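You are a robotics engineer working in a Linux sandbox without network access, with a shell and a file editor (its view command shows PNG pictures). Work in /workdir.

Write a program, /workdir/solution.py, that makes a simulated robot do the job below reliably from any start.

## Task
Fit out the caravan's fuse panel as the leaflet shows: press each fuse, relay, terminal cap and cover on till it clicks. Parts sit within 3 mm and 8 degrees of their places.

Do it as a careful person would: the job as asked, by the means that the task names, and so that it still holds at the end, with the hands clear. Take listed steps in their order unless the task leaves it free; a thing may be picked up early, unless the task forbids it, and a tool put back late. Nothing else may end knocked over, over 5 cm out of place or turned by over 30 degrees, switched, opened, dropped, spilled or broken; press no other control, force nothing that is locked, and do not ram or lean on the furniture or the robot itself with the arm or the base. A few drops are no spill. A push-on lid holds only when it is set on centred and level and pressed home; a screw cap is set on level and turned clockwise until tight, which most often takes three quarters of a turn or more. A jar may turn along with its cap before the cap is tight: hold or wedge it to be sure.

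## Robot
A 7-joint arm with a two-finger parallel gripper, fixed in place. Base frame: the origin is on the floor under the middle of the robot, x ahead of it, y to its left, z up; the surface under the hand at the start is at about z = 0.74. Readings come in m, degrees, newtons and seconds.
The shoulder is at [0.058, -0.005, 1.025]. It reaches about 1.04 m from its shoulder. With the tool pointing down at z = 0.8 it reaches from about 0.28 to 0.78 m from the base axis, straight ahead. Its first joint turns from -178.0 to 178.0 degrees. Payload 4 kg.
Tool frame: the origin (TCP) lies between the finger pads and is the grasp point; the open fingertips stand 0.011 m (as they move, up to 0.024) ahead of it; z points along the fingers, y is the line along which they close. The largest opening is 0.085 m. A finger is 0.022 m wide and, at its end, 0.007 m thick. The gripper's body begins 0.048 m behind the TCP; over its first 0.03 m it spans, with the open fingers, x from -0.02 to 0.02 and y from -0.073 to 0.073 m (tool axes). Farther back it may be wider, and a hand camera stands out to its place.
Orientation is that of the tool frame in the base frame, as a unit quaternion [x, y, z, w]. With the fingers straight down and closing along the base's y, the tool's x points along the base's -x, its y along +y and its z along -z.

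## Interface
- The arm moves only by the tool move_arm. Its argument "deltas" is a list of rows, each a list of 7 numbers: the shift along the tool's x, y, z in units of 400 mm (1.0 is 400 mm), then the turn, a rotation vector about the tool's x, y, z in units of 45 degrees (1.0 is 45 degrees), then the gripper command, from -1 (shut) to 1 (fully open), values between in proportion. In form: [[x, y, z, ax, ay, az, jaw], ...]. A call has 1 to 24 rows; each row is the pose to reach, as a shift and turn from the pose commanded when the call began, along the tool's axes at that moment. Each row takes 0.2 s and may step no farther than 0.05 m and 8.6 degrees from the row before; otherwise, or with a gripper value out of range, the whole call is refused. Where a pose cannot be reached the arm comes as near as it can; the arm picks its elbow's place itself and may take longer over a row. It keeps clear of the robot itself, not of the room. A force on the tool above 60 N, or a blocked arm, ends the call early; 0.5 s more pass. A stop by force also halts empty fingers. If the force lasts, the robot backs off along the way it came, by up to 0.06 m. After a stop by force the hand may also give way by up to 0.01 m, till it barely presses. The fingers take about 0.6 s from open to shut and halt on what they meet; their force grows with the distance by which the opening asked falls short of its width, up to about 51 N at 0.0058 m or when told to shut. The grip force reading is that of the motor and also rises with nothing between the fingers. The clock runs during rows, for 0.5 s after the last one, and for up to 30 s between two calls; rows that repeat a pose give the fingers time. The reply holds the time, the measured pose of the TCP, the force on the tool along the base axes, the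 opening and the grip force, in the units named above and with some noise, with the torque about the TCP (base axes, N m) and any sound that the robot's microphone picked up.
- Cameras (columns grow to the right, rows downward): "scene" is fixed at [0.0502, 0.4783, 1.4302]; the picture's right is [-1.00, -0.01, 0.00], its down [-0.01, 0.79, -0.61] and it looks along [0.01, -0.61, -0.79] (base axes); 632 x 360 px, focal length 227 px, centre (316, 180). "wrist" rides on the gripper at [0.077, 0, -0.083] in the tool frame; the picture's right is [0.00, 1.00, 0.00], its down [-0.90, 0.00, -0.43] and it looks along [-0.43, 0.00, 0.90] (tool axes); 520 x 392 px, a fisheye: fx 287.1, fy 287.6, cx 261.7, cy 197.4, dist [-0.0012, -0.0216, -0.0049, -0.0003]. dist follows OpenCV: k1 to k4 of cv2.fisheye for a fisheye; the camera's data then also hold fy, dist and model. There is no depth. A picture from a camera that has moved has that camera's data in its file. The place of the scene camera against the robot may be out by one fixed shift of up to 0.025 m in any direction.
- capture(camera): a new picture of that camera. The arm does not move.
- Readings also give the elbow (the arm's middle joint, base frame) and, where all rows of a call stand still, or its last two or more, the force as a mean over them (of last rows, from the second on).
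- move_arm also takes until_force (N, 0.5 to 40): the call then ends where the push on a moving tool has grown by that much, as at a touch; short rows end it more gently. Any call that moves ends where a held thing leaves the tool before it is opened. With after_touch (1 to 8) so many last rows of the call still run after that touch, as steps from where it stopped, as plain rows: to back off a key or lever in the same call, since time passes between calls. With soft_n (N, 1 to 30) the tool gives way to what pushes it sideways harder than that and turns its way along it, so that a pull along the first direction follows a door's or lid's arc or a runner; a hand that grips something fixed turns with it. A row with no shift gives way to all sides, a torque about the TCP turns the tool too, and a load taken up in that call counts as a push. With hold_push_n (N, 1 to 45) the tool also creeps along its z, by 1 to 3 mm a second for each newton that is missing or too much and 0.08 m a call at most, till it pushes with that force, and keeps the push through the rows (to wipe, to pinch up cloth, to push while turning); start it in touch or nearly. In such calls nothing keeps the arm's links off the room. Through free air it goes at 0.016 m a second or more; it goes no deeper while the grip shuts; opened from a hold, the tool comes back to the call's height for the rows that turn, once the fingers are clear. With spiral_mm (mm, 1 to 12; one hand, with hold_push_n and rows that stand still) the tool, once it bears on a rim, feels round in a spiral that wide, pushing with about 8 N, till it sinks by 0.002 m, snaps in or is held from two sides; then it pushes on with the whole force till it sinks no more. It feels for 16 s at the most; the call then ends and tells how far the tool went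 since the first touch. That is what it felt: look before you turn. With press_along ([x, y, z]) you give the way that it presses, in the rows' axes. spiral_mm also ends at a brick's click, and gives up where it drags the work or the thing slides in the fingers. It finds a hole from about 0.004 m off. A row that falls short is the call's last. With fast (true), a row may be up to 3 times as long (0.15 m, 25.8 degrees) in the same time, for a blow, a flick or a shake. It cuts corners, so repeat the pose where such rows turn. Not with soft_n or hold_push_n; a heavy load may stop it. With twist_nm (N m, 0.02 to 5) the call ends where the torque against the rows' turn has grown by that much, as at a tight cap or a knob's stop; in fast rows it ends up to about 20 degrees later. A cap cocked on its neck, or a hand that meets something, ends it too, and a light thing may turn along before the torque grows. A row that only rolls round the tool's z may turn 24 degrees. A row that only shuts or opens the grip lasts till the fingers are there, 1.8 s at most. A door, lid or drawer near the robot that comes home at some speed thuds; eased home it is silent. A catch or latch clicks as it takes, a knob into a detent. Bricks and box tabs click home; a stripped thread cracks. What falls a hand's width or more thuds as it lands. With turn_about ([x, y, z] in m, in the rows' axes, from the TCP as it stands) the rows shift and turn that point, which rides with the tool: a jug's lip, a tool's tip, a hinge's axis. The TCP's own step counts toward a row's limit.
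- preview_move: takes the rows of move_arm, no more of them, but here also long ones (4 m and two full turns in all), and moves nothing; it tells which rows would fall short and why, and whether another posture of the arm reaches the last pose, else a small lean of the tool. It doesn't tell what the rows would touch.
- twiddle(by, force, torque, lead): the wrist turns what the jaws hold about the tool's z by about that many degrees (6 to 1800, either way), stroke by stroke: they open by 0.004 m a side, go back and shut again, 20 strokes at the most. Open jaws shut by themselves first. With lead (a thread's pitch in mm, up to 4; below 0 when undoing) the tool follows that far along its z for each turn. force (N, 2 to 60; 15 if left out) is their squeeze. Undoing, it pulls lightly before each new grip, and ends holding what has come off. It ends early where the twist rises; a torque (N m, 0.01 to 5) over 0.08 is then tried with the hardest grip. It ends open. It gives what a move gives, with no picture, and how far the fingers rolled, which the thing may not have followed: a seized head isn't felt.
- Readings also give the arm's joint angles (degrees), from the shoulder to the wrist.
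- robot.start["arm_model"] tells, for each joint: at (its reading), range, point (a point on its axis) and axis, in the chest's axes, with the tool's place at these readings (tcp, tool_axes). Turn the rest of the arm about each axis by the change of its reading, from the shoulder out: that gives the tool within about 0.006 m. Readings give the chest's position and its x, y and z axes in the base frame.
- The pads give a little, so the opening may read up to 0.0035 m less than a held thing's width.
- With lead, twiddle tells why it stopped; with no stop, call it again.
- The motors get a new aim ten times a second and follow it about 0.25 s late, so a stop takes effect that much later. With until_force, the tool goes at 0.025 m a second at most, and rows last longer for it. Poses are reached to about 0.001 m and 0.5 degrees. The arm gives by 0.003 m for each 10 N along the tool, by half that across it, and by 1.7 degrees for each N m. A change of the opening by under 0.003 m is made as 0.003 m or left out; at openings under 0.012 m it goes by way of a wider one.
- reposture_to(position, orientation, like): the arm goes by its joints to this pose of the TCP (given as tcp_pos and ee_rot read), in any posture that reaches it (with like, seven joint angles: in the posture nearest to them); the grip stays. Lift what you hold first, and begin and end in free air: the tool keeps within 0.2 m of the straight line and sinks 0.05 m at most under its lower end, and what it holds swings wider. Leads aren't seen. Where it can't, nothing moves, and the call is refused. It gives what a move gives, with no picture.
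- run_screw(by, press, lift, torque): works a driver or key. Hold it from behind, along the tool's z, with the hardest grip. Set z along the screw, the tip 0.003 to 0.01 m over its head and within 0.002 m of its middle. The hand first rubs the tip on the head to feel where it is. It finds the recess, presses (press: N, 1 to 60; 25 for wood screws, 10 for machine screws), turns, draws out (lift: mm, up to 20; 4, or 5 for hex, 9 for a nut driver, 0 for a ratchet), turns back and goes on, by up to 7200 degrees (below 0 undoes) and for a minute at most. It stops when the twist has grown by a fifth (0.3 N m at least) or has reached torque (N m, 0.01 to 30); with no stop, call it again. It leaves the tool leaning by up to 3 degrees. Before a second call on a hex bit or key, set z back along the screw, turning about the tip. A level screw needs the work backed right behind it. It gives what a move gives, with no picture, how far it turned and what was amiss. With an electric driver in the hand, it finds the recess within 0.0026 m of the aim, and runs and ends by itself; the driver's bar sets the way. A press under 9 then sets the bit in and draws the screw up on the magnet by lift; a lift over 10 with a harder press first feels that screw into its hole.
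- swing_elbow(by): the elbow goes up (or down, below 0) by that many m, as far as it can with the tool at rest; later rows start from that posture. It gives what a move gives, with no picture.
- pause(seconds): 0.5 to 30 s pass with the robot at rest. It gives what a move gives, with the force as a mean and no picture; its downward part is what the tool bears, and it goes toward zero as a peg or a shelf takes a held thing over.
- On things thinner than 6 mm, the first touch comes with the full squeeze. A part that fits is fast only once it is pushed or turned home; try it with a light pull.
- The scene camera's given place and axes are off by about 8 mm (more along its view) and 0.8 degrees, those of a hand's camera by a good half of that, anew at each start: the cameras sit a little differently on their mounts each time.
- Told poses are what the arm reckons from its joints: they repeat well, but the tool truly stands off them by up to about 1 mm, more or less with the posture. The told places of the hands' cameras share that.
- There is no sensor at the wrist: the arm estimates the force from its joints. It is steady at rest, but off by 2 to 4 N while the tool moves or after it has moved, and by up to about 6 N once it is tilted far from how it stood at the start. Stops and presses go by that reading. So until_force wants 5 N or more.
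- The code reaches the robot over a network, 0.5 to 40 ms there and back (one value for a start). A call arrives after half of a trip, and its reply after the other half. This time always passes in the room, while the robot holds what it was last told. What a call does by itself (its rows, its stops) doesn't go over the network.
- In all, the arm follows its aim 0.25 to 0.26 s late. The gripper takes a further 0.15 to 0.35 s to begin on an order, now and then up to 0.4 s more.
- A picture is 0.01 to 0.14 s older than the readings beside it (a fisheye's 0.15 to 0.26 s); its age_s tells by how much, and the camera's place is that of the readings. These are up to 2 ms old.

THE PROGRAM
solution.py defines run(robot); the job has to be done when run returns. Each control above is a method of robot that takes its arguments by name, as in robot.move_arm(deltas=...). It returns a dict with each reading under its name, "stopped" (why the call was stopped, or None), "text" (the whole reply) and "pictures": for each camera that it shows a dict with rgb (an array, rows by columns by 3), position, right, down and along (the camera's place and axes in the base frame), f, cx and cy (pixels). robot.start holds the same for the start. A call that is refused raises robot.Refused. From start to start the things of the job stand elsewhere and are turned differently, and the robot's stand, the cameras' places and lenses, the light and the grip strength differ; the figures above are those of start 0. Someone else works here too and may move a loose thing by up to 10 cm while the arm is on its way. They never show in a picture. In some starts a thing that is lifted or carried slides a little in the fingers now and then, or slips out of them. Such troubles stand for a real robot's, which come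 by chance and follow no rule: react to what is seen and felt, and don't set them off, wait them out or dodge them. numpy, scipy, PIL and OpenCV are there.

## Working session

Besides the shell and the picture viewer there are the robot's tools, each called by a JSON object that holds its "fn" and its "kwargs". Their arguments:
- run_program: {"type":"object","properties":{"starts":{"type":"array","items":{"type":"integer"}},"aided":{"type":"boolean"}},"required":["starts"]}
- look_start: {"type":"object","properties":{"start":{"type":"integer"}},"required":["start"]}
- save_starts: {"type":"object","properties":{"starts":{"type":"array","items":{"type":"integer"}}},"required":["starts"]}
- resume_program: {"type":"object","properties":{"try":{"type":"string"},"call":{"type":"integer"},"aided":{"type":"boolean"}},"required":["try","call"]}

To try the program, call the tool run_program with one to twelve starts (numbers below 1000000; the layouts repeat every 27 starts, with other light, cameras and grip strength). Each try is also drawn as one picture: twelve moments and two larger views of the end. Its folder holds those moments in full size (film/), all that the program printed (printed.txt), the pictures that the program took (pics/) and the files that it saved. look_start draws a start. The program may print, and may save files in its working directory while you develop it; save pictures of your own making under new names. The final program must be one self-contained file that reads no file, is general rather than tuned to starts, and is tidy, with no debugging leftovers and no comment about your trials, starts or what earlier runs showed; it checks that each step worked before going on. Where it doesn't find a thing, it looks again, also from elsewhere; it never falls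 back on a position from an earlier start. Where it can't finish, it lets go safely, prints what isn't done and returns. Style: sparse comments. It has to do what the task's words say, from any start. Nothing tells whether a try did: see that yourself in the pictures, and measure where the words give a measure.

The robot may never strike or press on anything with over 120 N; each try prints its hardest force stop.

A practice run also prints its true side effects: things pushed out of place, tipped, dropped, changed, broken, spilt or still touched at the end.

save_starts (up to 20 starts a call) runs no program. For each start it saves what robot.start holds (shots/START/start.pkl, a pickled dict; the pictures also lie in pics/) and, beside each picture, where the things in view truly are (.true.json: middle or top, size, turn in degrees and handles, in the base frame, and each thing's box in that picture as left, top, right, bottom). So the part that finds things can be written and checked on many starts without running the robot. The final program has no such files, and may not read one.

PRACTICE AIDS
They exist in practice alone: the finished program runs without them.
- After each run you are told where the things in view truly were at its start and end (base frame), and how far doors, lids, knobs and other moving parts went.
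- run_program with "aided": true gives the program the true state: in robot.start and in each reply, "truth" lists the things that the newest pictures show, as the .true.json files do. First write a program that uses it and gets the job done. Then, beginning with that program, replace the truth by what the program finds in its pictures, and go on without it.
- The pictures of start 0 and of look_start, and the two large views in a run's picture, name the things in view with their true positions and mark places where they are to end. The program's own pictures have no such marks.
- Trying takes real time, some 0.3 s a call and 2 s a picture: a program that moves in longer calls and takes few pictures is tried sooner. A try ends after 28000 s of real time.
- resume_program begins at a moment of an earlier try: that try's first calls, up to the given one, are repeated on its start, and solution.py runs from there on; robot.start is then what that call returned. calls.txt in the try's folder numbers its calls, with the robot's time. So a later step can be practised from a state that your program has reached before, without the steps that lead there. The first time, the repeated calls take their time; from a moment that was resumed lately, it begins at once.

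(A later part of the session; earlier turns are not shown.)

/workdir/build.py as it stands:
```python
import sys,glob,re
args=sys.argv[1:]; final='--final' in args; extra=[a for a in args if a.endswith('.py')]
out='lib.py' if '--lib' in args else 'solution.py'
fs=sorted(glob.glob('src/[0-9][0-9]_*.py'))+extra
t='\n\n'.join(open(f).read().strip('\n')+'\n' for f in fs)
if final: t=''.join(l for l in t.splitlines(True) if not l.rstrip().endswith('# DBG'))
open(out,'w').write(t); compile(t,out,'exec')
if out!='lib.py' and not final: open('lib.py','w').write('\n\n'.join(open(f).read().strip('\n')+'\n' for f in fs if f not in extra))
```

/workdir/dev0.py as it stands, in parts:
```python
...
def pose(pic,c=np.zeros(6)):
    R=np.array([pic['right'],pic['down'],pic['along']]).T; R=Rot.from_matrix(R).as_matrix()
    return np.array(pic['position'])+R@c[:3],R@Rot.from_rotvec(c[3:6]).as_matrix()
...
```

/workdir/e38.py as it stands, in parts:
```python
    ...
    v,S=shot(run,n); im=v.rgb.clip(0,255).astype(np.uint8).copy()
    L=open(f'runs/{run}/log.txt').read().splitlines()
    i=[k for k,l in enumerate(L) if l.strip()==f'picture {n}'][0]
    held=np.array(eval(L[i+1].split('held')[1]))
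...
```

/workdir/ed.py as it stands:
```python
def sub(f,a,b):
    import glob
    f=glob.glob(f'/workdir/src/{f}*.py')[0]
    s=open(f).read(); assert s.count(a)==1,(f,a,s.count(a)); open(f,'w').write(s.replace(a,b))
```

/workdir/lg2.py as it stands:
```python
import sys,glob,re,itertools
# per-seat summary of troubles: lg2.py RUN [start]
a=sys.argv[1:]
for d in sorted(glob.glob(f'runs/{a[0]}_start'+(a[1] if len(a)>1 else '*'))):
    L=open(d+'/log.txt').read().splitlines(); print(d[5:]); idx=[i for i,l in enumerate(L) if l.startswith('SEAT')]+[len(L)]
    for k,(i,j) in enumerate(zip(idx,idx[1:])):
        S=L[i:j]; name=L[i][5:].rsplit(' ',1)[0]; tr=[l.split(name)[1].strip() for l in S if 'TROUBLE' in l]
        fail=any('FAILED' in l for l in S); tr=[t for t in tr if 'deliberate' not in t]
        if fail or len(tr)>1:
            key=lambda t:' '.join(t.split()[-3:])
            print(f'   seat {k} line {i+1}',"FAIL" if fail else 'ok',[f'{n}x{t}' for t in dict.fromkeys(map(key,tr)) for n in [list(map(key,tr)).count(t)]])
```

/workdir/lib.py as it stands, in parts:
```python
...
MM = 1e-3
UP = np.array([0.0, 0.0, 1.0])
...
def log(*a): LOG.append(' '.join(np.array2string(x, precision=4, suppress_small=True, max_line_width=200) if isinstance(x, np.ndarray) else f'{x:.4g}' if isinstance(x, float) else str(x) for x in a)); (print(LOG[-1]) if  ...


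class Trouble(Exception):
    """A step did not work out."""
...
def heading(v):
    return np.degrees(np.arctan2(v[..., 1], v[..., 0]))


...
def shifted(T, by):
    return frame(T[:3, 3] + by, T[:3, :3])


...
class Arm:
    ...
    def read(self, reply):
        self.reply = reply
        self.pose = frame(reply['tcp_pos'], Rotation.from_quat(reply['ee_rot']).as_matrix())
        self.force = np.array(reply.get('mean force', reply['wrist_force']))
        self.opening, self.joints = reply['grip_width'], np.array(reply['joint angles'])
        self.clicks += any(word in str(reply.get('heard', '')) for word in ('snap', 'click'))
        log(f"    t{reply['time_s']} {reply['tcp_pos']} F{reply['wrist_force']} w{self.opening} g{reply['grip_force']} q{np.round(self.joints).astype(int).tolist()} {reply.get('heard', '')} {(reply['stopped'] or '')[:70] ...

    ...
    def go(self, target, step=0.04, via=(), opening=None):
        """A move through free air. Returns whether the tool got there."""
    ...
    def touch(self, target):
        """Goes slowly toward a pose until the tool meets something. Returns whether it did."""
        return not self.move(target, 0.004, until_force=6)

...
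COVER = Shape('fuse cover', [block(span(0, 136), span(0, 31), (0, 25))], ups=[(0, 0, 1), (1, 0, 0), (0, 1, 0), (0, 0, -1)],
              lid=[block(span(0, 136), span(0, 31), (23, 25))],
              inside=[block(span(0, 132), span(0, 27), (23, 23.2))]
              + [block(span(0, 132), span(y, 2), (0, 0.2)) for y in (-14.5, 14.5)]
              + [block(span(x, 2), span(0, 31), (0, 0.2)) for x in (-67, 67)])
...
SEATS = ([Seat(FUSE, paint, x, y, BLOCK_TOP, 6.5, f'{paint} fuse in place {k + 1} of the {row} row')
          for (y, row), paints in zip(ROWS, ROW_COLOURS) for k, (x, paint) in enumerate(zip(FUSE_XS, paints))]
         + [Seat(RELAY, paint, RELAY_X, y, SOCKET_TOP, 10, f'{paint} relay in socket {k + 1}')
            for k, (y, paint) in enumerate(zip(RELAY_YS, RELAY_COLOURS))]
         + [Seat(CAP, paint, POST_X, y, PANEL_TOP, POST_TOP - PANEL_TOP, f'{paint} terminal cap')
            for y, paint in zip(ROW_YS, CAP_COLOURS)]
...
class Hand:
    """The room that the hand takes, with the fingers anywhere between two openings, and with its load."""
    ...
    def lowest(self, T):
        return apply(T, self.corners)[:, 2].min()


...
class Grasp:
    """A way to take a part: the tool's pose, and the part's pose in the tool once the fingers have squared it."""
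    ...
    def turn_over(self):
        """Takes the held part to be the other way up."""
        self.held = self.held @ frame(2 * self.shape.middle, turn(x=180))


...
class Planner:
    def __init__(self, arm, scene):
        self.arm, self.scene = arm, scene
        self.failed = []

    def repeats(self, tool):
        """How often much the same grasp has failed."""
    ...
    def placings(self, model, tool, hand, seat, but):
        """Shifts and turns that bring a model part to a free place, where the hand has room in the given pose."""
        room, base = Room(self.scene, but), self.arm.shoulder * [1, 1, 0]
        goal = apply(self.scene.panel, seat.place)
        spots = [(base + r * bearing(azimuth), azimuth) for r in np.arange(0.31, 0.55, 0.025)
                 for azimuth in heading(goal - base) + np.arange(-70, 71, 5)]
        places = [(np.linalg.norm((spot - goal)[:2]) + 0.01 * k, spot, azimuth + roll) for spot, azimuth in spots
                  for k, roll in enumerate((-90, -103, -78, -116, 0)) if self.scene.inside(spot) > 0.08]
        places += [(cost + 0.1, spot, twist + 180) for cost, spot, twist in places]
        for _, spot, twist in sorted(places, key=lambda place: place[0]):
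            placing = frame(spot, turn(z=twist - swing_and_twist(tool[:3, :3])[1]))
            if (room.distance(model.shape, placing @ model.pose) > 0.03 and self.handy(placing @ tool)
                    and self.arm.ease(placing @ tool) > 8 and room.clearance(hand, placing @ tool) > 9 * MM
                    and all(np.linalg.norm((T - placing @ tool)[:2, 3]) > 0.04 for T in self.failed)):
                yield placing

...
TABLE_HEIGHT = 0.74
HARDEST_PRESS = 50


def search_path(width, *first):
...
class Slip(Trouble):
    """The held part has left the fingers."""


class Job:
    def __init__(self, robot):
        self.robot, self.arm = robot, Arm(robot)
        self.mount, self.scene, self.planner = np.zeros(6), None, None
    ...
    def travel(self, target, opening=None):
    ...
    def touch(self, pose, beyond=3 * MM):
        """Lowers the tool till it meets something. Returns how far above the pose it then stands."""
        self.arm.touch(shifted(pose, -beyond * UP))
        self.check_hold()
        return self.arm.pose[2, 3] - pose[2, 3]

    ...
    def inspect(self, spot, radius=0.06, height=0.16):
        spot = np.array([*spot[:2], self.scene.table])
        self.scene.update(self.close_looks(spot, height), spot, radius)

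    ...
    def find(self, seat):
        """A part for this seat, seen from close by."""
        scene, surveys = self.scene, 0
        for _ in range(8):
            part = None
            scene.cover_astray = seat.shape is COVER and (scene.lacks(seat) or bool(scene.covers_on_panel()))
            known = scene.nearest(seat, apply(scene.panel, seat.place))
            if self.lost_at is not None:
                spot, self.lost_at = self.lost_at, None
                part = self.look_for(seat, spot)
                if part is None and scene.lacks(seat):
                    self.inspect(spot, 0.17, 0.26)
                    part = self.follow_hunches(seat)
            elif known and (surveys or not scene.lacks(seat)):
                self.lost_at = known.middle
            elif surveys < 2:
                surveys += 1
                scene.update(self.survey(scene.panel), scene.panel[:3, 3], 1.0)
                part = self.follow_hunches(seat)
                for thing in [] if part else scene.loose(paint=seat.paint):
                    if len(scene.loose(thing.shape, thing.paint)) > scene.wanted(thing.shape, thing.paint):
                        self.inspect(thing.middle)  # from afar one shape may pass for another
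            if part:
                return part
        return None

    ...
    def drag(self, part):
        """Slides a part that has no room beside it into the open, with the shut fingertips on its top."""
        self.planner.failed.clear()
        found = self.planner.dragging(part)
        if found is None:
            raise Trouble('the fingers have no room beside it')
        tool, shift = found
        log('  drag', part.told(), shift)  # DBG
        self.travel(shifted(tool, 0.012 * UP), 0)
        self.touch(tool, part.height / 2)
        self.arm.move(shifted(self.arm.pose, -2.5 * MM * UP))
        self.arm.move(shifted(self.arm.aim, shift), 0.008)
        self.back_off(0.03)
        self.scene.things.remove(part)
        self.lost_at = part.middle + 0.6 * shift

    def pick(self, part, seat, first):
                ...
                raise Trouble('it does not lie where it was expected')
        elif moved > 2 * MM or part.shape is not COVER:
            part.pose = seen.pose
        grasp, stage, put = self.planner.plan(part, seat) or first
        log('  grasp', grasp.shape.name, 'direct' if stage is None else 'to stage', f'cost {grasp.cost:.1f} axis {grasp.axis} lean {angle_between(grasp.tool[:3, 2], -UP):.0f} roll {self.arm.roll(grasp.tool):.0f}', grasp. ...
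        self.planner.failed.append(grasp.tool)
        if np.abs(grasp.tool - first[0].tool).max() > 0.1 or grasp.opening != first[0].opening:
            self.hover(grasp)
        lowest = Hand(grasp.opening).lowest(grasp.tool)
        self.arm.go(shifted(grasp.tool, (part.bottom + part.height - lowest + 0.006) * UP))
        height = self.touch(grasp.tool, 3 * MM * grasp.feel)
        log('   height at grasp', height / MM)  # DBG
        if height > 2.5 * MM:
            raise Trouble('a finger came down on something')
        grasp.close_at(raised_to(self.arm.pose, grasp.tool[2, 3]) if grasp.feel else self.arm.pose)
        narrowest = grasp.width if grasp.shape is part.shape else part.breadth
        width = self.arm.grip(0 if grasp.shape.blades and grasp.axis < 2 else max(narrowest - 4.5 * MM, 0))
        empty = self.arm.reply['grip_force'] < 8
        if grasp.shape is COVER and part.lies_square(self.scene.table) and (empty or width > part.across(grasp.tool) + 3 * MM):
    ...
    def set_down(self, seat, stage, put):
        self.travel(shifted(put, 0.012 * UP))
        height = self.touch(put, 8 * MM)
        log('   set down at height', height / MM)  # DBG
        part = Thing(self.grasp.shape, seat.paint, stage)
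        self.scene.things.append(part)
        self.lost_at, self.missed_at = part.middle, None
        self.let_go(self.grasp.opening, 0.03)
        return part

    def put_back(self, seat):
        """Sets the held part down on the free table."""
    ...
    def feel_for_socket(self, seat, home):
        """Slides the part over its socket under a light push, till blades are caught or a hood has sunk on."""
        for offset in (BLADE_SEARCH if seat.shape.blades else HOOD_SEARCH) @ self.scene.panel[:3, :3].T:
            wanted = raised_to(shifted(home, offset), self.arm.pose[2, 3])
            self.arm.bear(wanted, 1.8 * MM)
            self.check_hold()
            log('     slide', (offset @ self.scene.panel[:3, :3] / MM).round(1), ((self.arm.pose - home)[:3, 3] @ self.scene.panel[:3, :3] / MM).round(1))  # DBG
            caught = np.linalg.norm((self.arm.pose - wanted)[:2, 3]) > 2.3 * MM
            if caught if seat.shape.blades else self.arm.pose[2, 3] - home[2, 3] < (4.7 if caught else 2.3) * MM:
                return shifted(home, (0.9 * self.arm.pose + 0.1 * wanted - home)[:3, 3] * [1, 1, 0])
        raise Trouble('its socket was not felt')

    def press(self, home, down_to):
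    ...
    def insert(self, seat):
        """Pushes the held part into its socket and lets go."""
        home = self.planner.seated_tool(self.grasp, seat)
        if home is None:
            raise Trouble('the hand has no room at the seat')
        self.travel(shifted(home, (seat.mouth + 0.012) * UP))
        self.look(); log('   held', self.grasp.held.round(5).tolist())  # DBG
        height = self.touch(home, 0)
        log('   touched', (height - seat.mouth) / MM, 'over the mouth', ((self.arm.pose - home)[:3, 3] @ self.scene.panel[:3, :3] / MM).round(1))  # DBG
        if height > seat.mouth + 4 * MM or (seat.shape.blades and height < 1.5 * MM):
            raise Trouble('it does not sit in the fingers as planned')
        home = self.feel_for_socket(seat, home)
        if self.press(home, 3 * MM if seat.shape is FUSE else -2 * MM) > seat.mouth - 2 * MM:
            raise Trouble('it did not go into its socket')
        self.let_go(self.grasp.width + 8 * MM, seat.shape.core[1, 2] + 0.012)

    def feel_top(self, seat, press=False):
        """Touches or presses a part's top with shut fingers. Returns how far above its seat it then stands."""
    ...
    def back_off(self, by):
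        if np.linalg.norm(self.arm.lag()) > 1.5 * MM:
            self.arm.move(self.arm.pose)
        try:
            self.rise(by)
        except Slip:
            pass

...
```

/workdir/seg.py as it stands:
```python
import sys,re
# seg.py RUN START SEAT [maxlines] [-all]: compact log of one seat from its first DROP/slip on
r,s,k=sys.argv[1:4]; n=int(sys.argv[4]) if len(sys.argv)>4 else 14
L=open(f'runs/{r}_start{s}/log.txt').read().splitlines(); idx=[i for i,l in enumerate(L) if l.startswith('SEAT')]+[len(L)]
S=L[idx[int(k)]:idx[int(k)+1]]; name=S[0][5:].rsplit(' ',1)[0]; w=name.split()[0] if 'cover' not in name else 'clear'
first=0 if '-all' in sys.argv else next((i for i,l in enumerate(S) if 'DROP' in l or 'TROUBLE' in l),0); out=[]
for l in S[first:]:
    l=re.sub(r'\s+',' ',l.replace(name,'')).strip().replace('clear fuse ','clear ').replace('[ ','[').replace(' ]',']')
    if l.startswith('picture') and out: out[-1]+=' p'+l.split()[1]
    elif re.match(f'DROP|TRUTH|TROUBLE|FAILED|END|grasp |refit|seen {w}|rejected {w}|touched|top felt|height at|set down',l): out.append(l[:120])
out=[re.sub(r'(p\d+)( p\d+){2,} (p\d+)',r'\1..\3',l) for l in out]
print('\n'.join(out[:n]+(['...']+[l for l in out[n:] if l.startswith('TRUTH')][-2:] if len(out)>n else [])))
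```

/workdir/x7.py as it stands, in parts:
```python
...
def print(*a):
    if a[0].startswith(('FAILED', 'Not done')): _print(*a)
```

View /workdir/v/a.png

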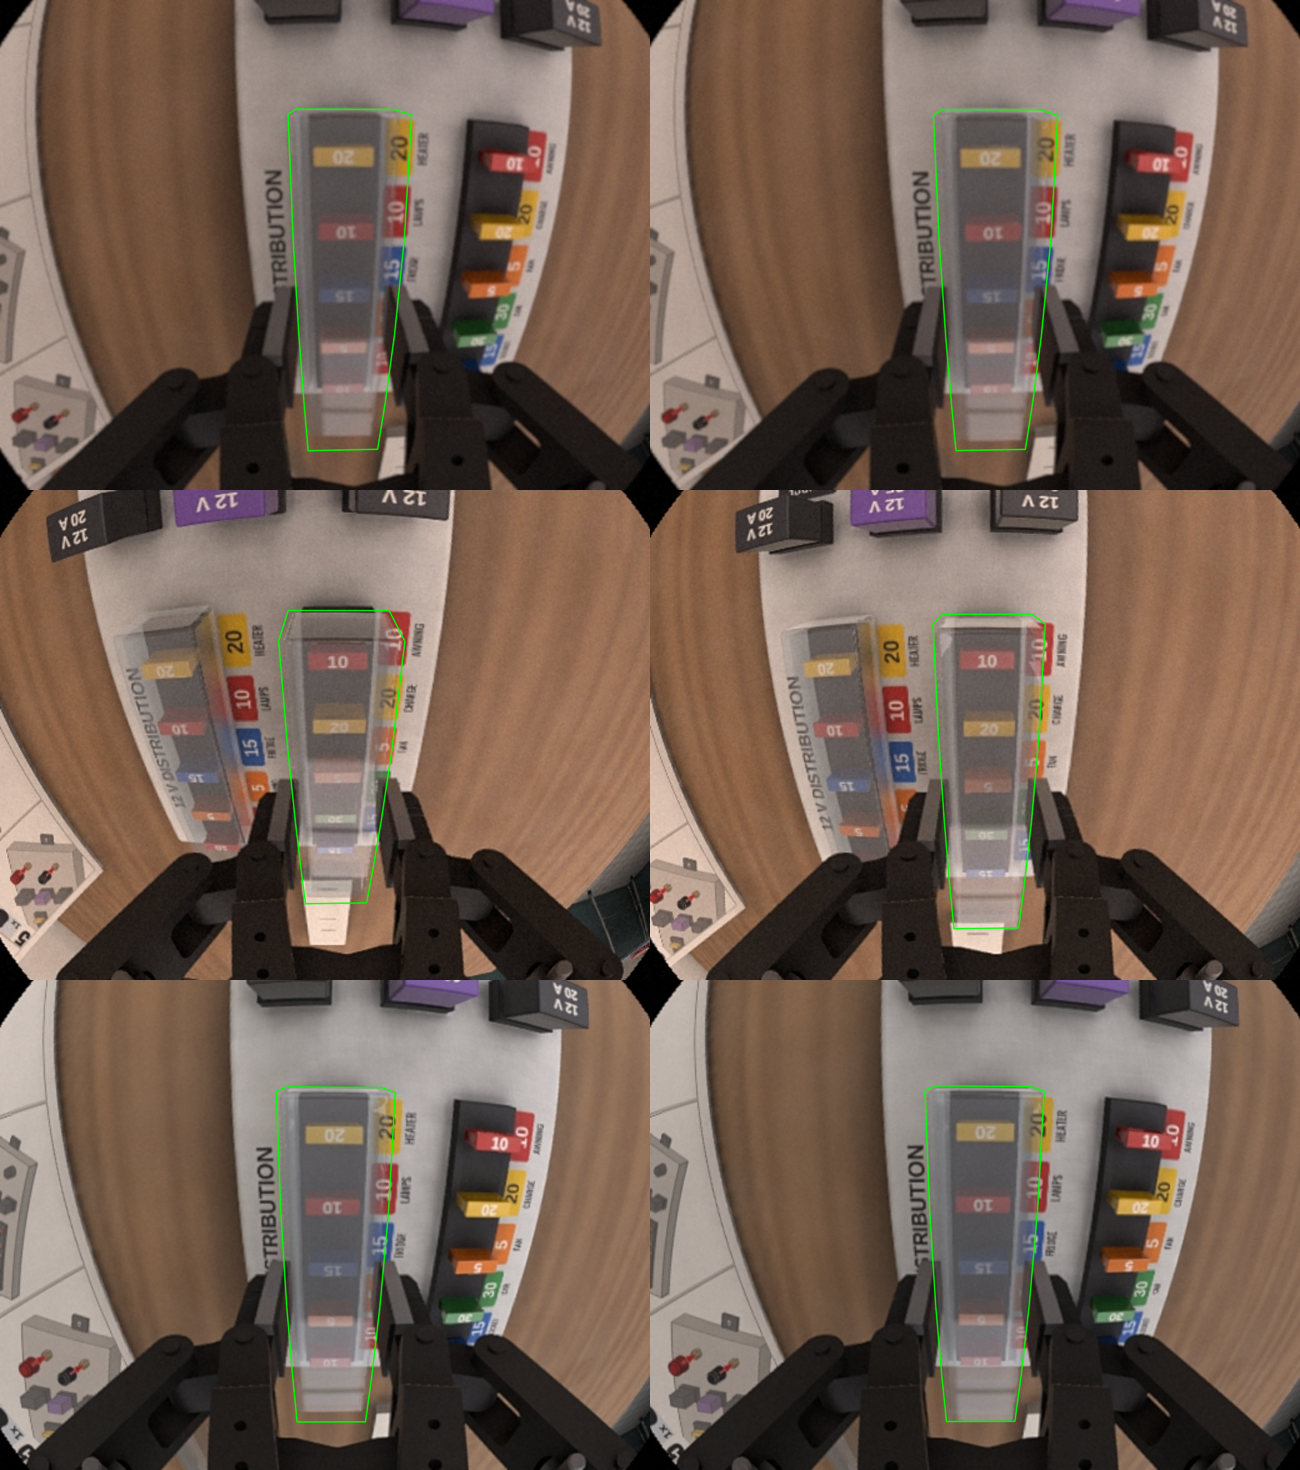

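```bash
cd /workdir && grep -A56 "picture 106" runs/035_start106/log.txt | tail -n +14 | paste - - | sed -E 's/q\[[^]]*\]//; s/ +/ /g' | cut -c1-130; for r in 029 031 033 034 035; do grep -h -B1 -A400 "SEAT cover" runs/${r}_start*/log.txt 2>/dev/null | grep -h "touched" | awk '{printf "%s ", $2}'; echo; done
```

```text
 t985.7 [0.5803, 0.1066, 0.8079] F[-0.9, -1.2, 5.1] w0.0308 g29.4 	 slide [0. 0. 0.] [-0. -0.3 7.3]
 t986.4 [0.5803, 0.1063, 0.8079] F[-0.7, -0.3, 4.9] w0.0308 g29.0 	 slide [ 1.3 -0. 0. ] [ 0.3 -0.3 7.3]
 t987.1 [0.5803, 0.106, 0.8076] F[-0.6, 1.1, 4.7] w0.0308 g28.6 	 slide [ 2.6 -0. 0. ] [ 0.6 -0.3 7. ]
 t987.8 [0.5803, 0.1059, 0.8075] F[-0.3, 3.5, 4.4] w0.0308 g29.0 	 slide [ 3.9 -0. 0. ] [ 0.7 -0.3 6.9]
 t988.5 [0.5803, 0.1059, 0.8075] F[-0.4, 2.4, 4.6] w0.0308 g28.8 	 slide [ 2.6 -0. 0. ] [ 0.7 -0.3 6.9]
 t989.2 [0.5803, 0.106, 0.8077] F[-0.6, 0.0, 5.1] w0.0308 g28.8 	 slide [ 1.3 -0. 0. ] [ 0.6 -0.3 7.1]
 t989.9 [0.5804, 0.1062, 0.8078] F[-0.7, -1.1, 5.2] w0.0308 g29.0 	 slide [ 0. -0. 0.] [ 0.4 -0.2 7.2]
 t990.6 [0.5803, 0.1068, 0.8076] F[-0.7, -2.3, 5.0] w0.0308 g29.2 	 slide [-1.3 0. 0. ] [-0.2 -0.3 7. ]
 t991.4 [0.5803, 0.1069, 0.8076] F[-1.0, -4.1, 5.1] w0.0308 g28.7 	 slide [-2.6 0. 0. ] [-0.3 -0.3 7. ]
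 t992.1 [0.5803, 0.1069, 0.8076] F[-1.2, -5.4, 5.2] w0.0308 g29.1 	 slide [-3.9 0. 0. ] [-0.3 -0.3 7. ]
 t992.8 [0.5803, 0.1069, 0.8076] F[-1.4, -6.7, 5.4] w0.0308 g28.7 	 slide [-5.2 0. 0. ] [-0.3 -0.3 7. ]
 t993.5 [0.5803, 0.1069, 0.8076] F[-1.2, -5.4, 5.4] w0.0308 g29.0 	 slide [-3.9 0. 0. ] [-0.3 -0.3 7. ]
 t994.2 [0.5803, 0.1069, 0.8076] F[-1.0, -4.2, 5.3] w0.0308 g29.0 	 slide [-2.6 0. 0. ] [-0.3 -0.3 7. ]
 t994.9 [0.5803, 0.1069, 0.8076] F[-0.9, -2.9, 5.1] w0.0308 g29.5 	 slide [-1.3 0. 0. ] [-0.3 -0.3 7. ]
 t995.6 [0.5803, 0.1065, 0.8076] F[-0.5, -1.0, 4.8] w0.0308 g28.8 	 slide [0. 0. 0.] [ 0.1 -0.3 7. ]
 t996.3 [0.5803, 0.1063, 0.8077] F[-0.5, -0.6, 4.9] w0.0308 g29.0 	 slide [ 1.3 -0. 0. ] [ 0.3 -0.3 7.1]
 t997.0 [0.5802, 0.1062, 0.8076] F[-0.5, 0.7, 4.5] w0.0308 g28.7 	 slide [ 2.6 -0. 0. ] [ 0.4 -0.4 7. ]
 t997.7 [0.5802, 0.1061, 0.8075] F[-0.2, 3.1, 4.3] w0.0308 g28.9 	 slide [ 3.9 -0. 0. ] [ 0.5 -0.4 6.9]
 t998.4 [0.5802, 0.1061, 0.8075] F[-0.1, 4.4, 4.3] w0.0308 g29.0 	 slide [ 5.2 -0. 0. ] [ 0.5 -0.4 6.9]
 t999.1 [0.5802, 0.1061, 0.8075] F[0.0, 5.6, 4.1] w0.0308 g28.7 	 slide [ 6.5 -0. 0. ] [ 0.5 -0.4 6.9]
 t999.8 [0.5803, 0.1061, 0.8074] F[-1.0, 8.0, 4.7] w0.0308 g28.8 	 slide [ 7.8 -0. 0. ] [ 0.5 -0.3 6.8]
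 t1000.5 [0.5802, 0.1061, 0.8075] F[-0.1, 5.7, 4.0] w0.0308 g29.4 	 slide [ 6.5 -0. 0. ] [ 0.5 -0.4 6.9]
-5.9 -5.3 -6.2 -6.2 -5.9 -6.301 -4.698 -5.3 -6.102 -4.696 -1.1 -6.601 -6.3 -6.4 -6.199 -6 -1.4 -5.7 -6.6 -1.599 -5.997 -1 -5.899 -2.2 
-6 -6.4 -6.2 -6.101 -5.9 -6.601 -5.1 -6 -6.3 -6 -1 -5.699 -1.801 -6.2 -5.8 -6.001 -5.903 -6.2 -5.9 -6 -6.5 -6.399 -6.2 
-6.199 

-5.3 -6.2 2.999 -0.7995 5.101 -6 -6.3 -1.4 -6.2 -0.1991 -6.199 -6.6 -6 -3.098 -6 -6.2 -5.8 -6.3 -2.1 -6.3 -6.3 -5.6 -5.8 -5.7 -6.3 -1.799 
```

```bash
cd /workdir && for s in 109 110; do grep -n -B9 -A7 "no free way" runs/035_start$s/log.txt | cut -c1-175; echo; done; python3 lg2.py 035 112; grep -n "did not click" runs/035_start112/log.txt
```

```text
1320-    t901.5 [0.7538, -0.2265, 0.8099] F[0.5, 0.5, -0.9] w0.0851 g0.0 q[-18, 57, -1, 63, 3, 41, -5]  
1321-    t905.0 [0.7437, -0.3108, 0.8269] F[1.2, 0.7, 1.3] w0.0403 g0.1 q[-35, 76, 4, 20, -32, 82, -92]  
1322-   picture 96
1323-   refit clear fuse cover at [ 0.7753 -0.2749  0.7525] yaw 48.3 up [0. 0. 1.] q 0.95 n 6944 moved [-1.8427 -1.2772  0.    ]
1324-  grasp fuse cover direct cost 4.3 axis 1 lean 28 roll -109 [ 0.7599 -0.2922  0.775 ] 0.041 False
1325-    t906.4 [0.7599, -0.293, 0.7974] F[0.1, -0.1, 1.9] w0.0409 g0.1 q[-33, 78, 4, 20, -32, 80, -93]  
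1326-    t908.1 [0.7594, -0.2918, 0.7732] F[-0.5, -0.2, -0.8] w0.0403 g0.1 q[-33, 79, 4, 21, -32, 78, -92]  
1327-   height at grasp -1.788
1328-    t909.2 [0.7596, -0.2917, 0.7745] F[-0.2, -0.3, -0.2] w0.0308 g25.3 q[-33, 79, 4, 21, -32, 78, -92]  
1329:  TROUBLE cover of the front row there is no free way
1330-    t910.7 [0.7597, -0.2916, 0.7993] F[0.0, 1.2, -0.3] w0.0308 g24.8 q[-33, 78, 4, 20, -32, 80, -93]  
1331-    t912.1 [0.7596, -0.2917, 0.839] F[0.8, 0.8, -1.2] w0.0308 g25.1 q[-33, 76, 4, 16, -32, 85, -96]  
1332-    t916.1 [0.3878, -0.2861, 0.8591] F[-0.6, 0.6, -1.0] w0.0308 g24.7 q[-60, 37, -2, 100, -30, 58, -50]  
1333-    t917.3 [0.3883, -0.2861, 0.7845] F[0.7, 0.6, 0.6] w0.0308 g24.6 q[-61, 45, -3, 102, -33, 49, -44]  
1334-    t918.9 [0.3891, -0.2865, 0.7744] F[0.6, 1.0, -0.2] w0.0308 g24.8 q[-62, 46, -3, 102, -33, 47, -42]  stopped in row 5: the force on the tool changed by as much as was 
1335-    ended early: 1] joints allow a turn about the tool's z of: [160.0, -300.0] 
1336-   set down at height 1.199

1351-    t858.4 [0.8421, -0.2113, 0.8297] F[0.4, -1.4, -0.5] w0.0409 g0.1 q[-7, 72, 2, 28, 22, 64, 123]  
1352-   picture 99
1353-   refit clear fuse cover at [ 0.8689 -0.2522  0.7525] yaw 122.3 up [0. 0. 1.] q 0.92 n 6872 moved [0.3  0.27 0.  ]
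1354-  grasp fuse cover direct cost 5.4 axis 1 lean 28 roll 139 [ 0.8541 -0.2296  0.778 ] 0.041 False
1355-    t859.6 [0.8562, -0.2286, 0.801] F[-0.8, -0.2, 2.8] w0.0409 g0.1 q[-8, 78, 2, 18, 21, 66, 125]  
1356-    t860.3 [0.854, -0.2297, 0.7969] F[-1.4, 0.0, -0.6] w0.0409 g0.1 q[-8, 78, 2, 19, 21, 65, 125]  
1357-    t861.9 [0.8539, -0.2292, 0.7776] F[0.3, -1.1, -0.7] w0.0409 g0.0 q[-8, 80, 2, 20, 21, 64, 124]  
1358-   height at grasp -0.3882
1359-    t863.0 [0.8543, -0.2294, 0.7779] F[0.5, -1.3, 0.0] w0.0307 g18.8 q[-8, 80, 2, 19, 21, 64, 124]  
1360:  TROUBLE cover of the front row there is no free way
1361-    t864.4 [0.8544, -0.2297, 0.8026] F[0.3, 0.1, -1.2] w0.0307 g19.3 q[-8, 78, 2, 17, 21, 67, 126]  
1362-    t865.7 [0.8541, -0.2294, 0.8414] F[1.0, -1.2, -1.1] w0.0307 g19.5 q[-8, 77, 1, 13, 20, 72, 128]  
1363-    t869.5 [0.4406, -0.2135, 0.8787] F[0.7, 1.6, 0.6] w0.0307 g19.8 q[4, 36, 23, 100, 16, 56, 63]  
1364-    t870.6 [0.4402, -0.2132, 0.7892] F[-0.3, -1.4, -0.2] w0.0307 g18.9 q[3, 46, 22, 103, 16, 44, 59]  
1365-    t872.2 [0.4406, -0.2136, 0.7774] F[0.8, -1.3, 0.7] w0.0307 g19.1 q[3, 47, 22, 103, 16, 43, 58]  stopped in row 5: the force on the tool changed by as much as was aske
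1366-    ended early:  joints allow a turn about the tool's z of: [300.0, -150.0] 
1367-   set down at height -0.2001

035_start112
   seat 0 line 271 ok ['2xdid not click']
323:  TROUBLE red fuse in place 1 of the back row it did not click
387:  TROUBLE red fuse in place 1 of the back row it did not click
```

```bash
cd /workdir && python3 seg.py 035 112 0 40 -all; sed -n 296,323p runs/035_start112/log.txt | sed -E 's/q\[[^]]*\]//; s/ +/ /g' | cut -c1-150
```

```text
seen red fuse at [0.4363 0.212 0.7426] yaw -93.7 up [1. 0. 0.05] q 0.93 n 1652 p18
refit red fuse at [0.4367 0.2109 0.7426] yaw -94.8 up [1. 0. 0.05] q 0.85 n 633 moved [0.4884 -1.0849 0.]
grasp fuse direct cost 8.9 axis 1 lean 65 roll -126 [0.4385 0.2318 0.7602] 0.0291 True
height at grasp -0.6367 p19
touched -2.602 over the mouth [-0.1 0.5 3.9]
top felt -3
END height -3 clicks 0
TROUBLE it did not click p20 p21
seen red fuse at [0.5767 0.0964 0.781] yaw 121.3 up [1. 0.05 0.06] q 0.89 n 2831 p22
refit red fuse at [0.5772 0.0959 0.781] yaw 120.8 up [1. 0.05 0.06] q 0.92 n 666 moved [0.4369 -0.4398 0.]
grasp fuse to stage cost 1.6 axis 1 lean 0 roll -70 [0.5787 0.0933 0.8022] 0.0291 True
height at grasp -3.055
set down at height -0.3821 p23 p24
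seen red fuse at [0.4513 0.1903 0.7426] yaw -62.0 up [1. 0. 0.05] q 0.93 n 1666 p25
refit red fuse at [0.4526 0.1889 0.7426] yaw -62.8 up [1. 0. 0.05] q 0.90 n 628 moved [1.2844 -1.3687 0.]
grasp fuse direct cost 6.5 axis 1 lean 65 roll -91 [0.4429 0.2076 0.7602] 0.0291 True
height at grasp -0.6367 p26
touched -2.359 over the mouth [0.1 0.6 4.1]
top felt -2.8
END height -2.8 clicks 0
TROUBLE it did not click p27 p28
seen red fuse at [0.5753 0.0964 0.7781] yaw -163.5 up [1. 0. 0.05] q 0.96 n 2703 p29
refit red fuse at [0.5746 0.0968 0.7781] yaw -163.7 up [1. 0. 0.05] q 0.95 n 647 moved [-0.6841 0.353 0.]
grasp fuse to stage cost 1.7 axis 1 lean 0 roll 6 [0.5775 0.0976 0.7998] 0.0291 True
height at grasp -1.395
set down at height -0.3945 p30 p31
seen red fuse at [0.4465 0.1998 0.7426] yaw 117.3 up [1. 0. 0.05] q 0.93 n 1659 p32
refit red fuse at [0.4461 0.2004 0.7426] yaw 117.4 up [1. 0. 0.05] q 0.91 n 675 moved [-0.4235 0.5985 0.]
grasp fuse to stage cost 1.6 axis 1 lean 0 roll -90 [0.4475 0.1977 0.7643] 0.0291 True
height at grasp -0.8945
set down at height -0.5945 p33
refit red fuse at [0.45 0.1921 0.7426] yaw -62.8 up [1. 0. 0.05] q 0.89 n 631 moved [0.1649 -0.8939 0.]
grasp fuse direct cost 6.5 axis 1 lean 65 roll -92 [0.4404 0.2108 0.7602] 0.0291 True
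height at grasp -0.4367 p34
touched -2.439 over the mouth [0.2 0.8 4.1]
top felt 3.4
END height -0.6 clicks 1
 slide [0. 0. 0.] [0. 0.3 4. ]
 t89.4 [0.5794, 0.0914, 0.8045] F[2.5, -0.2, 2.5] w0.019 g50.6 
 slide [1.3 0. 0. ] [ 0.3 -0.3 4. ]
 t90.2 [0.5795, 0.0913, 0.8044] F[1.2, 1.0, 3.0] w0.019 g50.9 
 slide [2.6 0. 0. ] [ 0.4 -0.2 3.9]
 t90.9 [0.5794, 0.0913, 0.8045] F[0.7, -0.5, 3.2] w0.019 g50.4 
 slide [1.3 0. 0. ] [ 0.4 -0.3 4. ]
 t91.6 [0.5794, 0.0914, 0.8045] F[1.8, -1.1, 3.0] w0.019 g50.9 
 slide [0. 0. 0.] [ 0.3 -0.3 4. ]
 t92.4 [0.5794, 0.0915, 0.8045] F[1.7, -2.6, 3.2] w0.019 g51.1 
 slide [-1.3 -0. 0. ] [ 0.2 -0.3 4. ]
 t93.1 [0.5794, 0.0916, 0.8046] F[1.5, -4.1, 3.4] w0.019 g51.0 
 slide [-2.6 -0. 0. ] [ 0.1 -0.3 4.1]
 t93.9 [0.5791, 0.0915, 0.8041] F[2.6, -1.3, 9.4] w0.019 g50.4 
 press [ 0.4 -0.3 3.6] [ 2.6 -1.3 9.4]
 t94.6 [0.579, 0.0917, 0.804] F[1.1, -0.3, 10.9] w0.019 g51.0 
 press [ 0.2 -0.4 3.5] [ 1.1 -0.3 10.9]
 t95.3 [0.5788, 0.0917, 0.8035] F[1.3, -2.3, 14.5] w0.019 g50.6 
 press [ 0.2 -0.6 3. ] [ 1.3 -2.3 14.5]
 t96.3 [0.579, 0.092, 0.8041] F[1.3, -0.6, 1.3] w0.019 g50.4 
 t97.9 [0.5781, 0.0925, 0.8036] F[-1.3, -0.1, 0.4] w0.0269 g0.1 
 t98.8 [0.5776, 0.0922, 0.8279] F[-2.6, -1.4, -1.0] w0.0269 g0.1 
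 t100.8 [0.5795, 0.108, 0.8268] F[-2.1, -0.6, -0.7] w0.0 g40.7 
 t102.3 [0.58, 0.1079, 0.8086] F[-0.3, 0.0, 1.4] w0.0 g40.4 
 top felt -3
 t103.2 [0.5795, 0.1078, 0.8288] F[-0.8, 0.5, -1.4] w0.0 g40.7 
 END red fuse in place 1 of the back row height -3 clicks 0
 TROUBLE red fuse in place 1 of the back row it did not click
```

```bash
cd /workdir && cat > e39.py <<'E'
from ed import sub
sub('70','''    """The held part has left the fingers."""
''','''    """The held part has left the fingers."""


class Misfit(Trouble):
    """The held part does not go into its socket."""
''')
sub('70','''HARDEST_PRESS = 50
''','''HARDEST_PRESS = 50
LOW_THINGS = 0.032  # below this height over the table the hand feels its way, since things may have been moved
''')
sub('70','''        lowest = Hand(grasp.opening).lowest(grasp.tool)
        self.arm.go(shifted(grasp.tool, (part.bottom + part.height - lowest + 0.006) * UP))
''','''        safe = max(part.bottom + part.height + 0.006, self.scene.table + LOW_THINGS)
        self.arm.go(shifted(grasp.tool, (safe - Hand(grasp.opening).lowest(grasp.tool)) * UP))
''')
sub('70','''        self.travel(shifted(put, 0.012 * UP))
        height = self.touch(put, 8 * MM)
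        log('   set down at height', height / MM)  # DBG
''','''        self.travel(shifted(put, LOW_THINGS * UP))
        height = self.touch(put, 8 * MM)
        log('   set down at height', height / MM)  # DBG
        if height > 0.012:
            self.planner.blocked.append(put[:3, 3])
            raise Trouble('something lies where it was to be set down')
''')
sub('70','''            caught = np.linalg.norm((self.arm.pose - wanted)[:2, 3]) > 2.3 * MM
            if caught if seat.shape.blades else self.arm.pose[2, 3] - home[2, 3] < (4.7 if caught else 2.3) * MM:
                return shifted(home, (0.9 * self.arm.pose + 0.1 * wanted - home)[:3, 3] * [1, 1, 0])
        raise Trouble('its socket was not felt')
''','''            held_back, height = np.linalg.norm((self.arm.pose - wanted)[:2, 3]), self.arm.pose[2, 3] - home[2, 3]
            if seat.shape.blades:
                found = held_back > 2.3 * MM
            else:  # a hood that has tipped in the fingers catches early, by its lower end
                found = height < 2.3 * MM or held_back > (2.3 if height < 4.7 * MM else 3.5) * MM
            if found:
                return shifted(home, (0.9 * self.arm.pose + 0.1 * wanted - home)[:3, 3] * [1, 1, 0])
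        raise Misfit('its socket was not felt')
''')
sub('70',"raise Trouble('it does not sit in the fingers as planned')","raise Misfit('it does not sit in the fingers as planned')")
sub('70',"raise Trouble('it did not go into its socket')","raise Misfit('it did not go into its socket')")
sub('70','''        self.planner.failed.clear()
        for _ in range(22):
            try:
                if self.grasp:
                    misfits += 1
                    if misfits % 2 or seat.shape.blades:
                        self.put_back(seat)
                    else:
                        self.grasp.turn_over()  # the pictures don't tell which side of a hood is open
                        part = self.put_back(seat)
''','''        self.planner.failed, self.planner.blocked = [], []
        for _ in range(22):
            try:
                if self.grasp and misfits > 1 and not seat.shape.blades:
                    misfits = 0
                    self.grasp.turn_over()  # the pictures don't always tell which side of a hood is open
                    part = self.put_back(seat)
                elif self.grasp:
                    self.put_back(seat)
                    if self.planner.blocked:
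                        self.inspect(self.planner.blocked[-1], 0.17, 0.26)
''')
sub('70','''                part = None
                self.back_off(0.025)
        return False
''','''                part, misfits = None, misfits + isinstance(trouble, Misfit)
                self.back_off(0.025)
        return False
''')
sub('60','''        self.failed = []

''','''        self.failed, self.blocked = [], []  # grasps that failed, places where something unseen was felt

''')
sub('60','''                 for azimuth in heading(goal - base) + np.arange(-70, 71, 5)]
''','''                 for azimuth in heading(goal - base) + np.arange(-70, 71, 5)]
        spots = [each for each in spots if all(np.linalg.norm((each[0] - place)[:2]) > 0.12 for place in self.blocked)]
''')
E
python3 e39.py && python3 build.py --lib && python3 mkres.py 035_start104 71 11 11 && python3 build.py xr.py && grep -n "capture" runs/035_start104/calls.txt | sed -n '69,73p' | cut -c1-100; grep -n "picture 7[0-3]" runs/035_start104/log.txt; grep -n "SEAT" runs/035_start104/log.txt | tail -2;  grep -n "capture" runs/035_start106/calls.txt | sed -n '106p' | cut -c1-100; grep -n "capture" runs/035_start105/calls.txt | sed -n '126p' | cut -c1-100; grep -n "capture" runs/035_start103/calls.txt | sed -n '97p' | cut -c1-100
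```

```text
526:526 676.0 s capture
533:533 686.7 s capture
555:555 707.6 s capture
557:557 708.9 s capture
560:560 714.7 s capture
1252:   picture 70
1293:   picture 71
1295:   picture 72
1299:   picture 73
1218:SEAT black relay in socket 1 649.6
1289:SEAT purple relay in socket 2 703.1
756:756 980.6 s capture
881:881 1118.1 s capture
724:724 932.9 s capture
```

{"fn": "resume_program", "kwargs": {"try": "035_start104", "call": 555}}

```text
start 104: the program ran to its end; ended at 777 s after 54 calls; force stops 0; side effects: none; picture: runs/036_start104/film.png
truly, at the start (base frame, m): red fuse middle [0.668, 0.021, 0.743], turned -51.0 degrees; orange fuse middle [0.507, 0.263, 0.743], turned -120.0 degrees; blue fuse middle [0.714, 0.127, 0.743], turned 85.0 degrees; red fuse middle [0.619, 0.391, 0.743], turned 80.0 degrees; yellow fuse middle [0.766, -0.097, 0.743], turned -122.0 degrees; blue fuse middle [0.715, 0.076, 0.743], turned 53.0 degrees; green fuse middle [0.648, 0.422, 0.743], turned -14.0 degrees; orange fuse middle [0.496, 0.056, 0.743], turned -138.0 degrees; yellow fuse middle [0.496, 0.563, 0.743], turned -178.0 degrees; red fuse middle [0.742, -0.267, 0.743], turned -117.0 degrees; black relay middle [0.503, -0.21, 0.748], turned -92.0 degrees; purple relay middle [0.601, -0.237, 0.748], turned -158.0 degrees; black relay middle [0.517, 0.01, 0.748], turned -135.0 degrees; red terminal cap middle [0.531, -0.289, 0.751], turned 33.0 degrees; black terminal cap middle [0.428, 0.047, 0.751], turned -53.0 degrees; fuse cover middle [0.456, 0.197, 0.752], turned 83.0 degrees
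truly, at the end (base frame, m): red fuse middle [0.63, 0.23, 0.778], turned -90.0 degrees; orange fuse middle [0.63, 0.282, 0.778], turned -90.0 degrees; blue fuse middle [0.63, 0.256, 0.78], turned -90.0 degrees; red fuse middle [0.629, 0.308, 0.779], turned -90.0 degrees; yellow fuse middle [0.63, 0.204, 0.778], turned -90.0 degrees; blue fuse middle [0.57, 0.308, 0.778], turned -90.0 degrees; green fuse middle [0.57, 0.282, 0.778], turned -90.0 degrees; orange fuse middle [0.569, 0.256, 0.779], turned -90.0 degrees; yellow fuse middle [0.569, 0.23, 0.779], turned -90.0 degrees; red fuse middle [0.57, 0.204, 0.78], turned -90.0 degrees; black relay middle [0.503, -0.21, 0.748], turned -92.0 degrees; purple relay middle [0.6, 0.148, 0.787], turned -90.0 degrees; black relay middle [0.644, 0.149, 0.787], turned -90.0 degrees; red terminal cap middle [0.531, -0.289, 0.751], turned 33.0 degrees; black terminal cap middle [0.428, 0.047, 0.751], turned -53.0 degrees; fuse cover middle [0.365, 0.171, 0.752], turned 92.0 degrees
purple relay in socket 2: something lies where it was to be set down
purple relay in socket 2 True
Every part has clicked home.
```

```bash
cd /workdir && cat > mkheld.py <<'E'
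# mkheld.py RUN SHOT SEAT: like mkres, but the cover is in the fingers
import sys,subprocess
run,n,k=sys.argv[1:4]
subprocess.run(['python3','mkres.py',run,n,k,k])
L=open(f'runs/{run}/log.txt').read().splitlines()
i=[j for j,l in enumerate(L) if l.strip()==f'picture {n}'][0]
held=L[i+1].split('held')[1]
s=open('xr.py').read()
s=s.replace("    for seat in SEATS[%s:%d]:"%(k,int(k)+1),f"""    self.grasp = Grasp(COVER, self.arm.pose @ np.array({held}), 1, self.arm.pose, False); self.arm.asked_opening = 0.0265
    seat = SEATS[{k}]
    try:
        self.insert(seat); print('clicks', self.arm.clicks, 'top', self.feel_top(seat) / MM)
    except Trouble as t:
        print(t)
    for seat in []:""")
open('xr.py','w').write(s)
E
python3 mkheld.py 035_start106 106 15 && python3 build.py xr.py
```

```text
(no output)
```

{"fn": "resume_program", "kwargs": {"try": "035_start106", "call": 756}}

```text
start 106: the program ran to its end; ended at 995 s after 12 calls; force stops 0; side effects: none; picture: runs/037_start106/film.png
truly, at the start (base frame, m): orange fuse middle [0.464, 0.249, 0.743], turned 69.0 degrees; blue fuse middle [0.653, 0.078, 0.743], turned 160.0 degrees; red fuse middle [0.651, 0.165, 0.743], turned 132.0 degrees; green fuse middle [0.538, 0.459, 0.743], turned -69.0 degrees; orange fuse middle [0.649, -0.131, 0.743], turned -12.0 degrees; yellow fuse middle [0.404, 0.117, 0.743], turned 109.0 degrees; red fuse middle [0.678, 0.035, 0.743], turned 14.0 degrees; black relay middle [0.376, -0.15, 0.748], turned -168.0 degrees; purple relay middle [0.668, -0.364, 0.748], turned -18.0 degrees; black relay middle [0.736, -0.291, 0.748], turned -43.0 degrees; red terminal cap middle [0.472, -0.326, 0.751], turned 149.0 degrees; black terminal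 cap middle [0.711, -0.414, 0.751], turned -150.0 degrees; fuse cover middle [0.594, 0.336, 0.752], turned -74.0 degrees; fuse cover middle [0.701, 0.339, 0.752], turned -90.0 degrees; fuse holder middle [0.525, 0.335, 0.746], turned -90.0 degrees
truly, at the end (base frame, m): red fuse middle [0.52, 0.054, 0.779], turned 90.0 degrees; orange fuse middle [0.58, 0.132, 0.779], turned -90.0 degrees; blue fuse middle [0.58, 0.106, 0.778], turned -90.0 degrees; red fuse middle [0.58, 0.158, 0.778], turned -90.0 degrees; yellow fuse middle [0.58, 0.054, 0.778], turned -90.0 degrees; blue fuse middle [0.52, 0.158, 0.779], turned -90.0 degrees; green fuse middle [0.52, 0.132, 0.779], turned -90.0 degrees; orange fuse middle [0.52, 0.106, 0.778], turned -90.0 degrees; yellow fuse middle [0.52, 0.08, 0.778], turned -90.0 degrees; red fuse middle [0.58, 0.08, 0.779], turned -90.0 degrees; black relay middle [0.594, -0.002, 0.787], turned -90.0 degrees; purple relay middle [0.55, -0.002, 0.787], turned -90.0 degrees; black relay middle [0.506, -0.002, 0.787], turned -90.0 degrees; red terminal cap middle [0.58, -0.058, 0.779], turned 150.0 degrees; black terminal cap middle [0.52, -0.058, 0.779], turned 153.0 degrees; fuse cover middle [0.43, 0.109, 0.752], turned -87.0 degrees
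it does not sit in the fingers as planned
Every part has clicked home.
```

```bash
cd /workdir && grep -E "touched|slide|press|top felt" runs/037_start106/log.txt | sed -E 's/ +/ /g' | tr '\n' ';' | cut -c1-1500; python3 mkheld.py 035_start103 97 15 && python3 build.py xr.py
```

```text
 touched 4 over the mouth [ 0.2 0.2 11.2];
```

{"fn": "resume_program", "kwargs": {"try": "035_start103", "call": 724}}

```text
start 103: the program ran to its end; ended at 961 s after 29 calls; force stops 0; side effects: none; picture: runs/038_start103/film.png
truly, at the start (base frame, m): red fuse middle [0.391, -0.125, 0.743], turned 159.0 degrees; orange fuse middle [0.45, -0.154, 0.743], turned 15.0 degrees; blue fuse middle [0.333, 0.18, 0.743], turned 48.0 degrees; red fuse middle [0.68, 0.336, 0.743], turned -3.0 degrees; blue fuse middle [0.701, -0.267, 0.743], turned -13.0 degrees; green fuse middle [0.692, 0.194, 0.743], turned -159.0 degrees; orange fuse middle [0.46, -0.098, 0.743], turned 178.0 degrees; yellow fuse middle [0.445, 0.137, 0.743], turned 99.0 degrees; red fuse middle [0.325, -0.291, 0.743], turned -3.0 degrees; black relay middle [0.619, -0.456, 0.748], turned 7.0 degrees; purple relay middle [0.364, -0.187, 0.748], turned 105.0 degrees; black relay middle [0.685, -0.15, 0.748], turned 84.0 degrees; red terminal cap middle [0.54, -0.477, 0.751], turned -11.0 degrees; black terminal cap middle [0.647, -0.204, 0.751], turned -110.0 degrees; fuse cover middle [0.429, 0.031, 0.752], turned -98.0 degrees; fuse cover middle [0.633, 0.175, 0.752], turned -73.0 degrees
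truly, at the end (base frame, m): red fuse middle [0.58, 0.058, 0.778], turned -90.0 degrees; orange fuse middle [0.52, 0.006, 0.778], turned -90.0 degrees; blue fuse middle [0.52, 0.058, 0.778], turned -90.0 degrees; red fuse middle [0.58, -0.02, 0.779], turned -90.0 degrees; yellow fuse middle [0.52, -0.02, 0.779], turned -90.0 degrees; blue fuse middle [0.58, 0.006, 0.778], turned -90.0 degrees; green fuse middle [0.52, 0.032, 0.779], turned -90.0 degrees; orange fuse middle [0.58, 0.032, 0.778], turned -90.0 degrees; yellow fuse middle [0.581, -0.046, 0.779], turned -90.0 degrees; red fuse middle [0.52, -0.046, 0.778], turned -90.0 degrees; black relay middle [0.506, -0.102, 0.787], turned -90.0 degrees; purple relay middle [0.55, -0.102, 0.787], turned -90.0 degrees; black relay middle [0.594, -0.102, 0.787], turned -90.0 degrees; red terminal cap middle [0.58, -0.158, 0.779], turned 12.0 degrees; black terminal cap middle [0.52, -0.158, 0.779], turned -116.0 degrees; fuse cover middle [0.419, 0.004, 0.752], turned -89.0 degrees
it did not go into its socket
Every part has clicked home.
```

```bash
cd /workdir && grep -E "touched|slide|press|top felt" runs/038_start103/log.txt | sed -E 's/ +/ /g' | tr '\n' ';' | cut -c1-1500; python3 mkheld.py 035_start105 126 16 && python3 build.py xr.py
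```

```text
 touched 2.7 over the mouth [-0.1 -0.4 9.9]; slide [0. 0. 0.] [-0.2 -0.2 9.9]; slide [ 0. -1.3 0. ] [-0.2 -0.9 9.7]; slide [0. 0. 0.] [-0.1 -0.3 9.8]; slide [-0. 1.3 0. ] [-0.2 -0.1 9.9]; slide [0. 0. 0.] [-0.2 -0.2 9.9]; slide [ 1.3 -0. 0. ] [ 0. -0.2 9.9]; slide [ 2.6 -0. 0. ] [ 0.2 -0.3 9.9]; slide [ 3.9 -0. 0. ] [ 0.2 -0.3 9.8]; press [-0.8 -0.4 8.8] [0.9 0.6 7.3]; press [-0.8 -0.3 8.6] [ 0. 1.4 12.5]; press [-0.8 -0.3 8.5] [ 0.4 1.5 15.5]; press [-0.7 -0.4 8.5] [ 1.1 1.4 18.7]; press [-0.7 -0.4 8.4] [ 1.3 1.2 23.6]; press [-0.5 -0.3 8.3] [ 0.2 1.1 26.4]; press [-0.8 -0.7 6.8] [ 0.3 1.2 28.1];
```

{"fn": "resume_program", "kwargs": {"try": "035_start105", "call": 881}}

```text
start 105: the program ran to its end; ended at 1145 s after 31 calls; force stops 0; side effects: none; picture: runs/039_start105/film.png
truly, at the start (base frame, m): orange fuse middle [0.71, 0.26, 0.743], turned -154.0 degrees; blue fuse middle [0.69, 0.315, 0.743], turned 151.0 degrees; red fuse middle [0.692, 0.433, 0.743], turned 127.0 degrees; yellow fuse middle [0.408, 0.049, 0.743], turned -160.0 degrees; blue fuse middle [0.558, -0.094, 0.743], turned -157.0 degrees; green fuse middle [0.473, 0.483, 0.743], turned 24.0 degrees; orange fuse middle [0.407, -0.003, 0.743], turned 40.0 degrees; yellow fuse middle [0.463, 0.169, 0.743], turned -13.0 degrees; red fuse middle [0.692, 0.145, 0.743], turned -52.0 degrees; black relay middle [0.452, -0.053, 0.748], turned -85.0 degrees; purple relay middle [0.579, -0.018, 0.748], turned -87.0 degrees; black relay middle [0.686, -0.051, 0.748], turned 35.0 degrees; red terminal cap middle [0.672, -0.246, 0.751], turned -38.0 degrees; black terminal cap middle [0.342, -0.147, 0.751], turned -153.0 degrees; fuse cover middle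 [0.395, 0.293, 0.752], turned 103.0 degrees; fuse cover middle [0.629, 0.461, 0.752], turned -86.0 degrees
truly, at the end (base frame, m): red fuse middle [0.521, 0.154, 0.778], turned 90.0 degrees; orange fuse middle [0.58, 0.232, 0.779], turned -90.0 degrees; blue fuse middle [0.58, 0.206, 0.779], turned -90.0 degrees; red fuse middle [0.58, 0.18, 0.779], turned -90.0 degrees; yellow fuse middle [0.52, 0.18, 0.778], turned 90.0 degrees; blue fuse middle [0.52, 0.258, 0.779], turned -90.0 degrees; green fuse middle [0.52, 0.232, 0.779], turned -90.0 degrees; orange fuse middle [0.52, 0.206, 0.778], turned -90.0 degrees; yellow fuse middle [0.58, 0.154, 0.78], turned -90.0 degrees; red fuse middle [0.58, 0.258, 0.778], turned -90.0 degrees; black relay middle [0.506, 0.098, 0.787], turned -90.0 degrees; purple relay middle [0.55, 0.098, 0.787], turned -90.0 degrees; black relay middle [0.594, 0.098, 0.787], turned -90.0 degrees; red terminal cap middle [0.58, 0.042, 0.779], turned 135.0 degrees; black terminal cap middle [0.52, 0.042, 0.779], turned -162.0 degrees; fuse cover middle [0.58, 0.206, 0.781], turned 90.0 degrees
clicks 1 top 0.0
Every part has clicked home.
```

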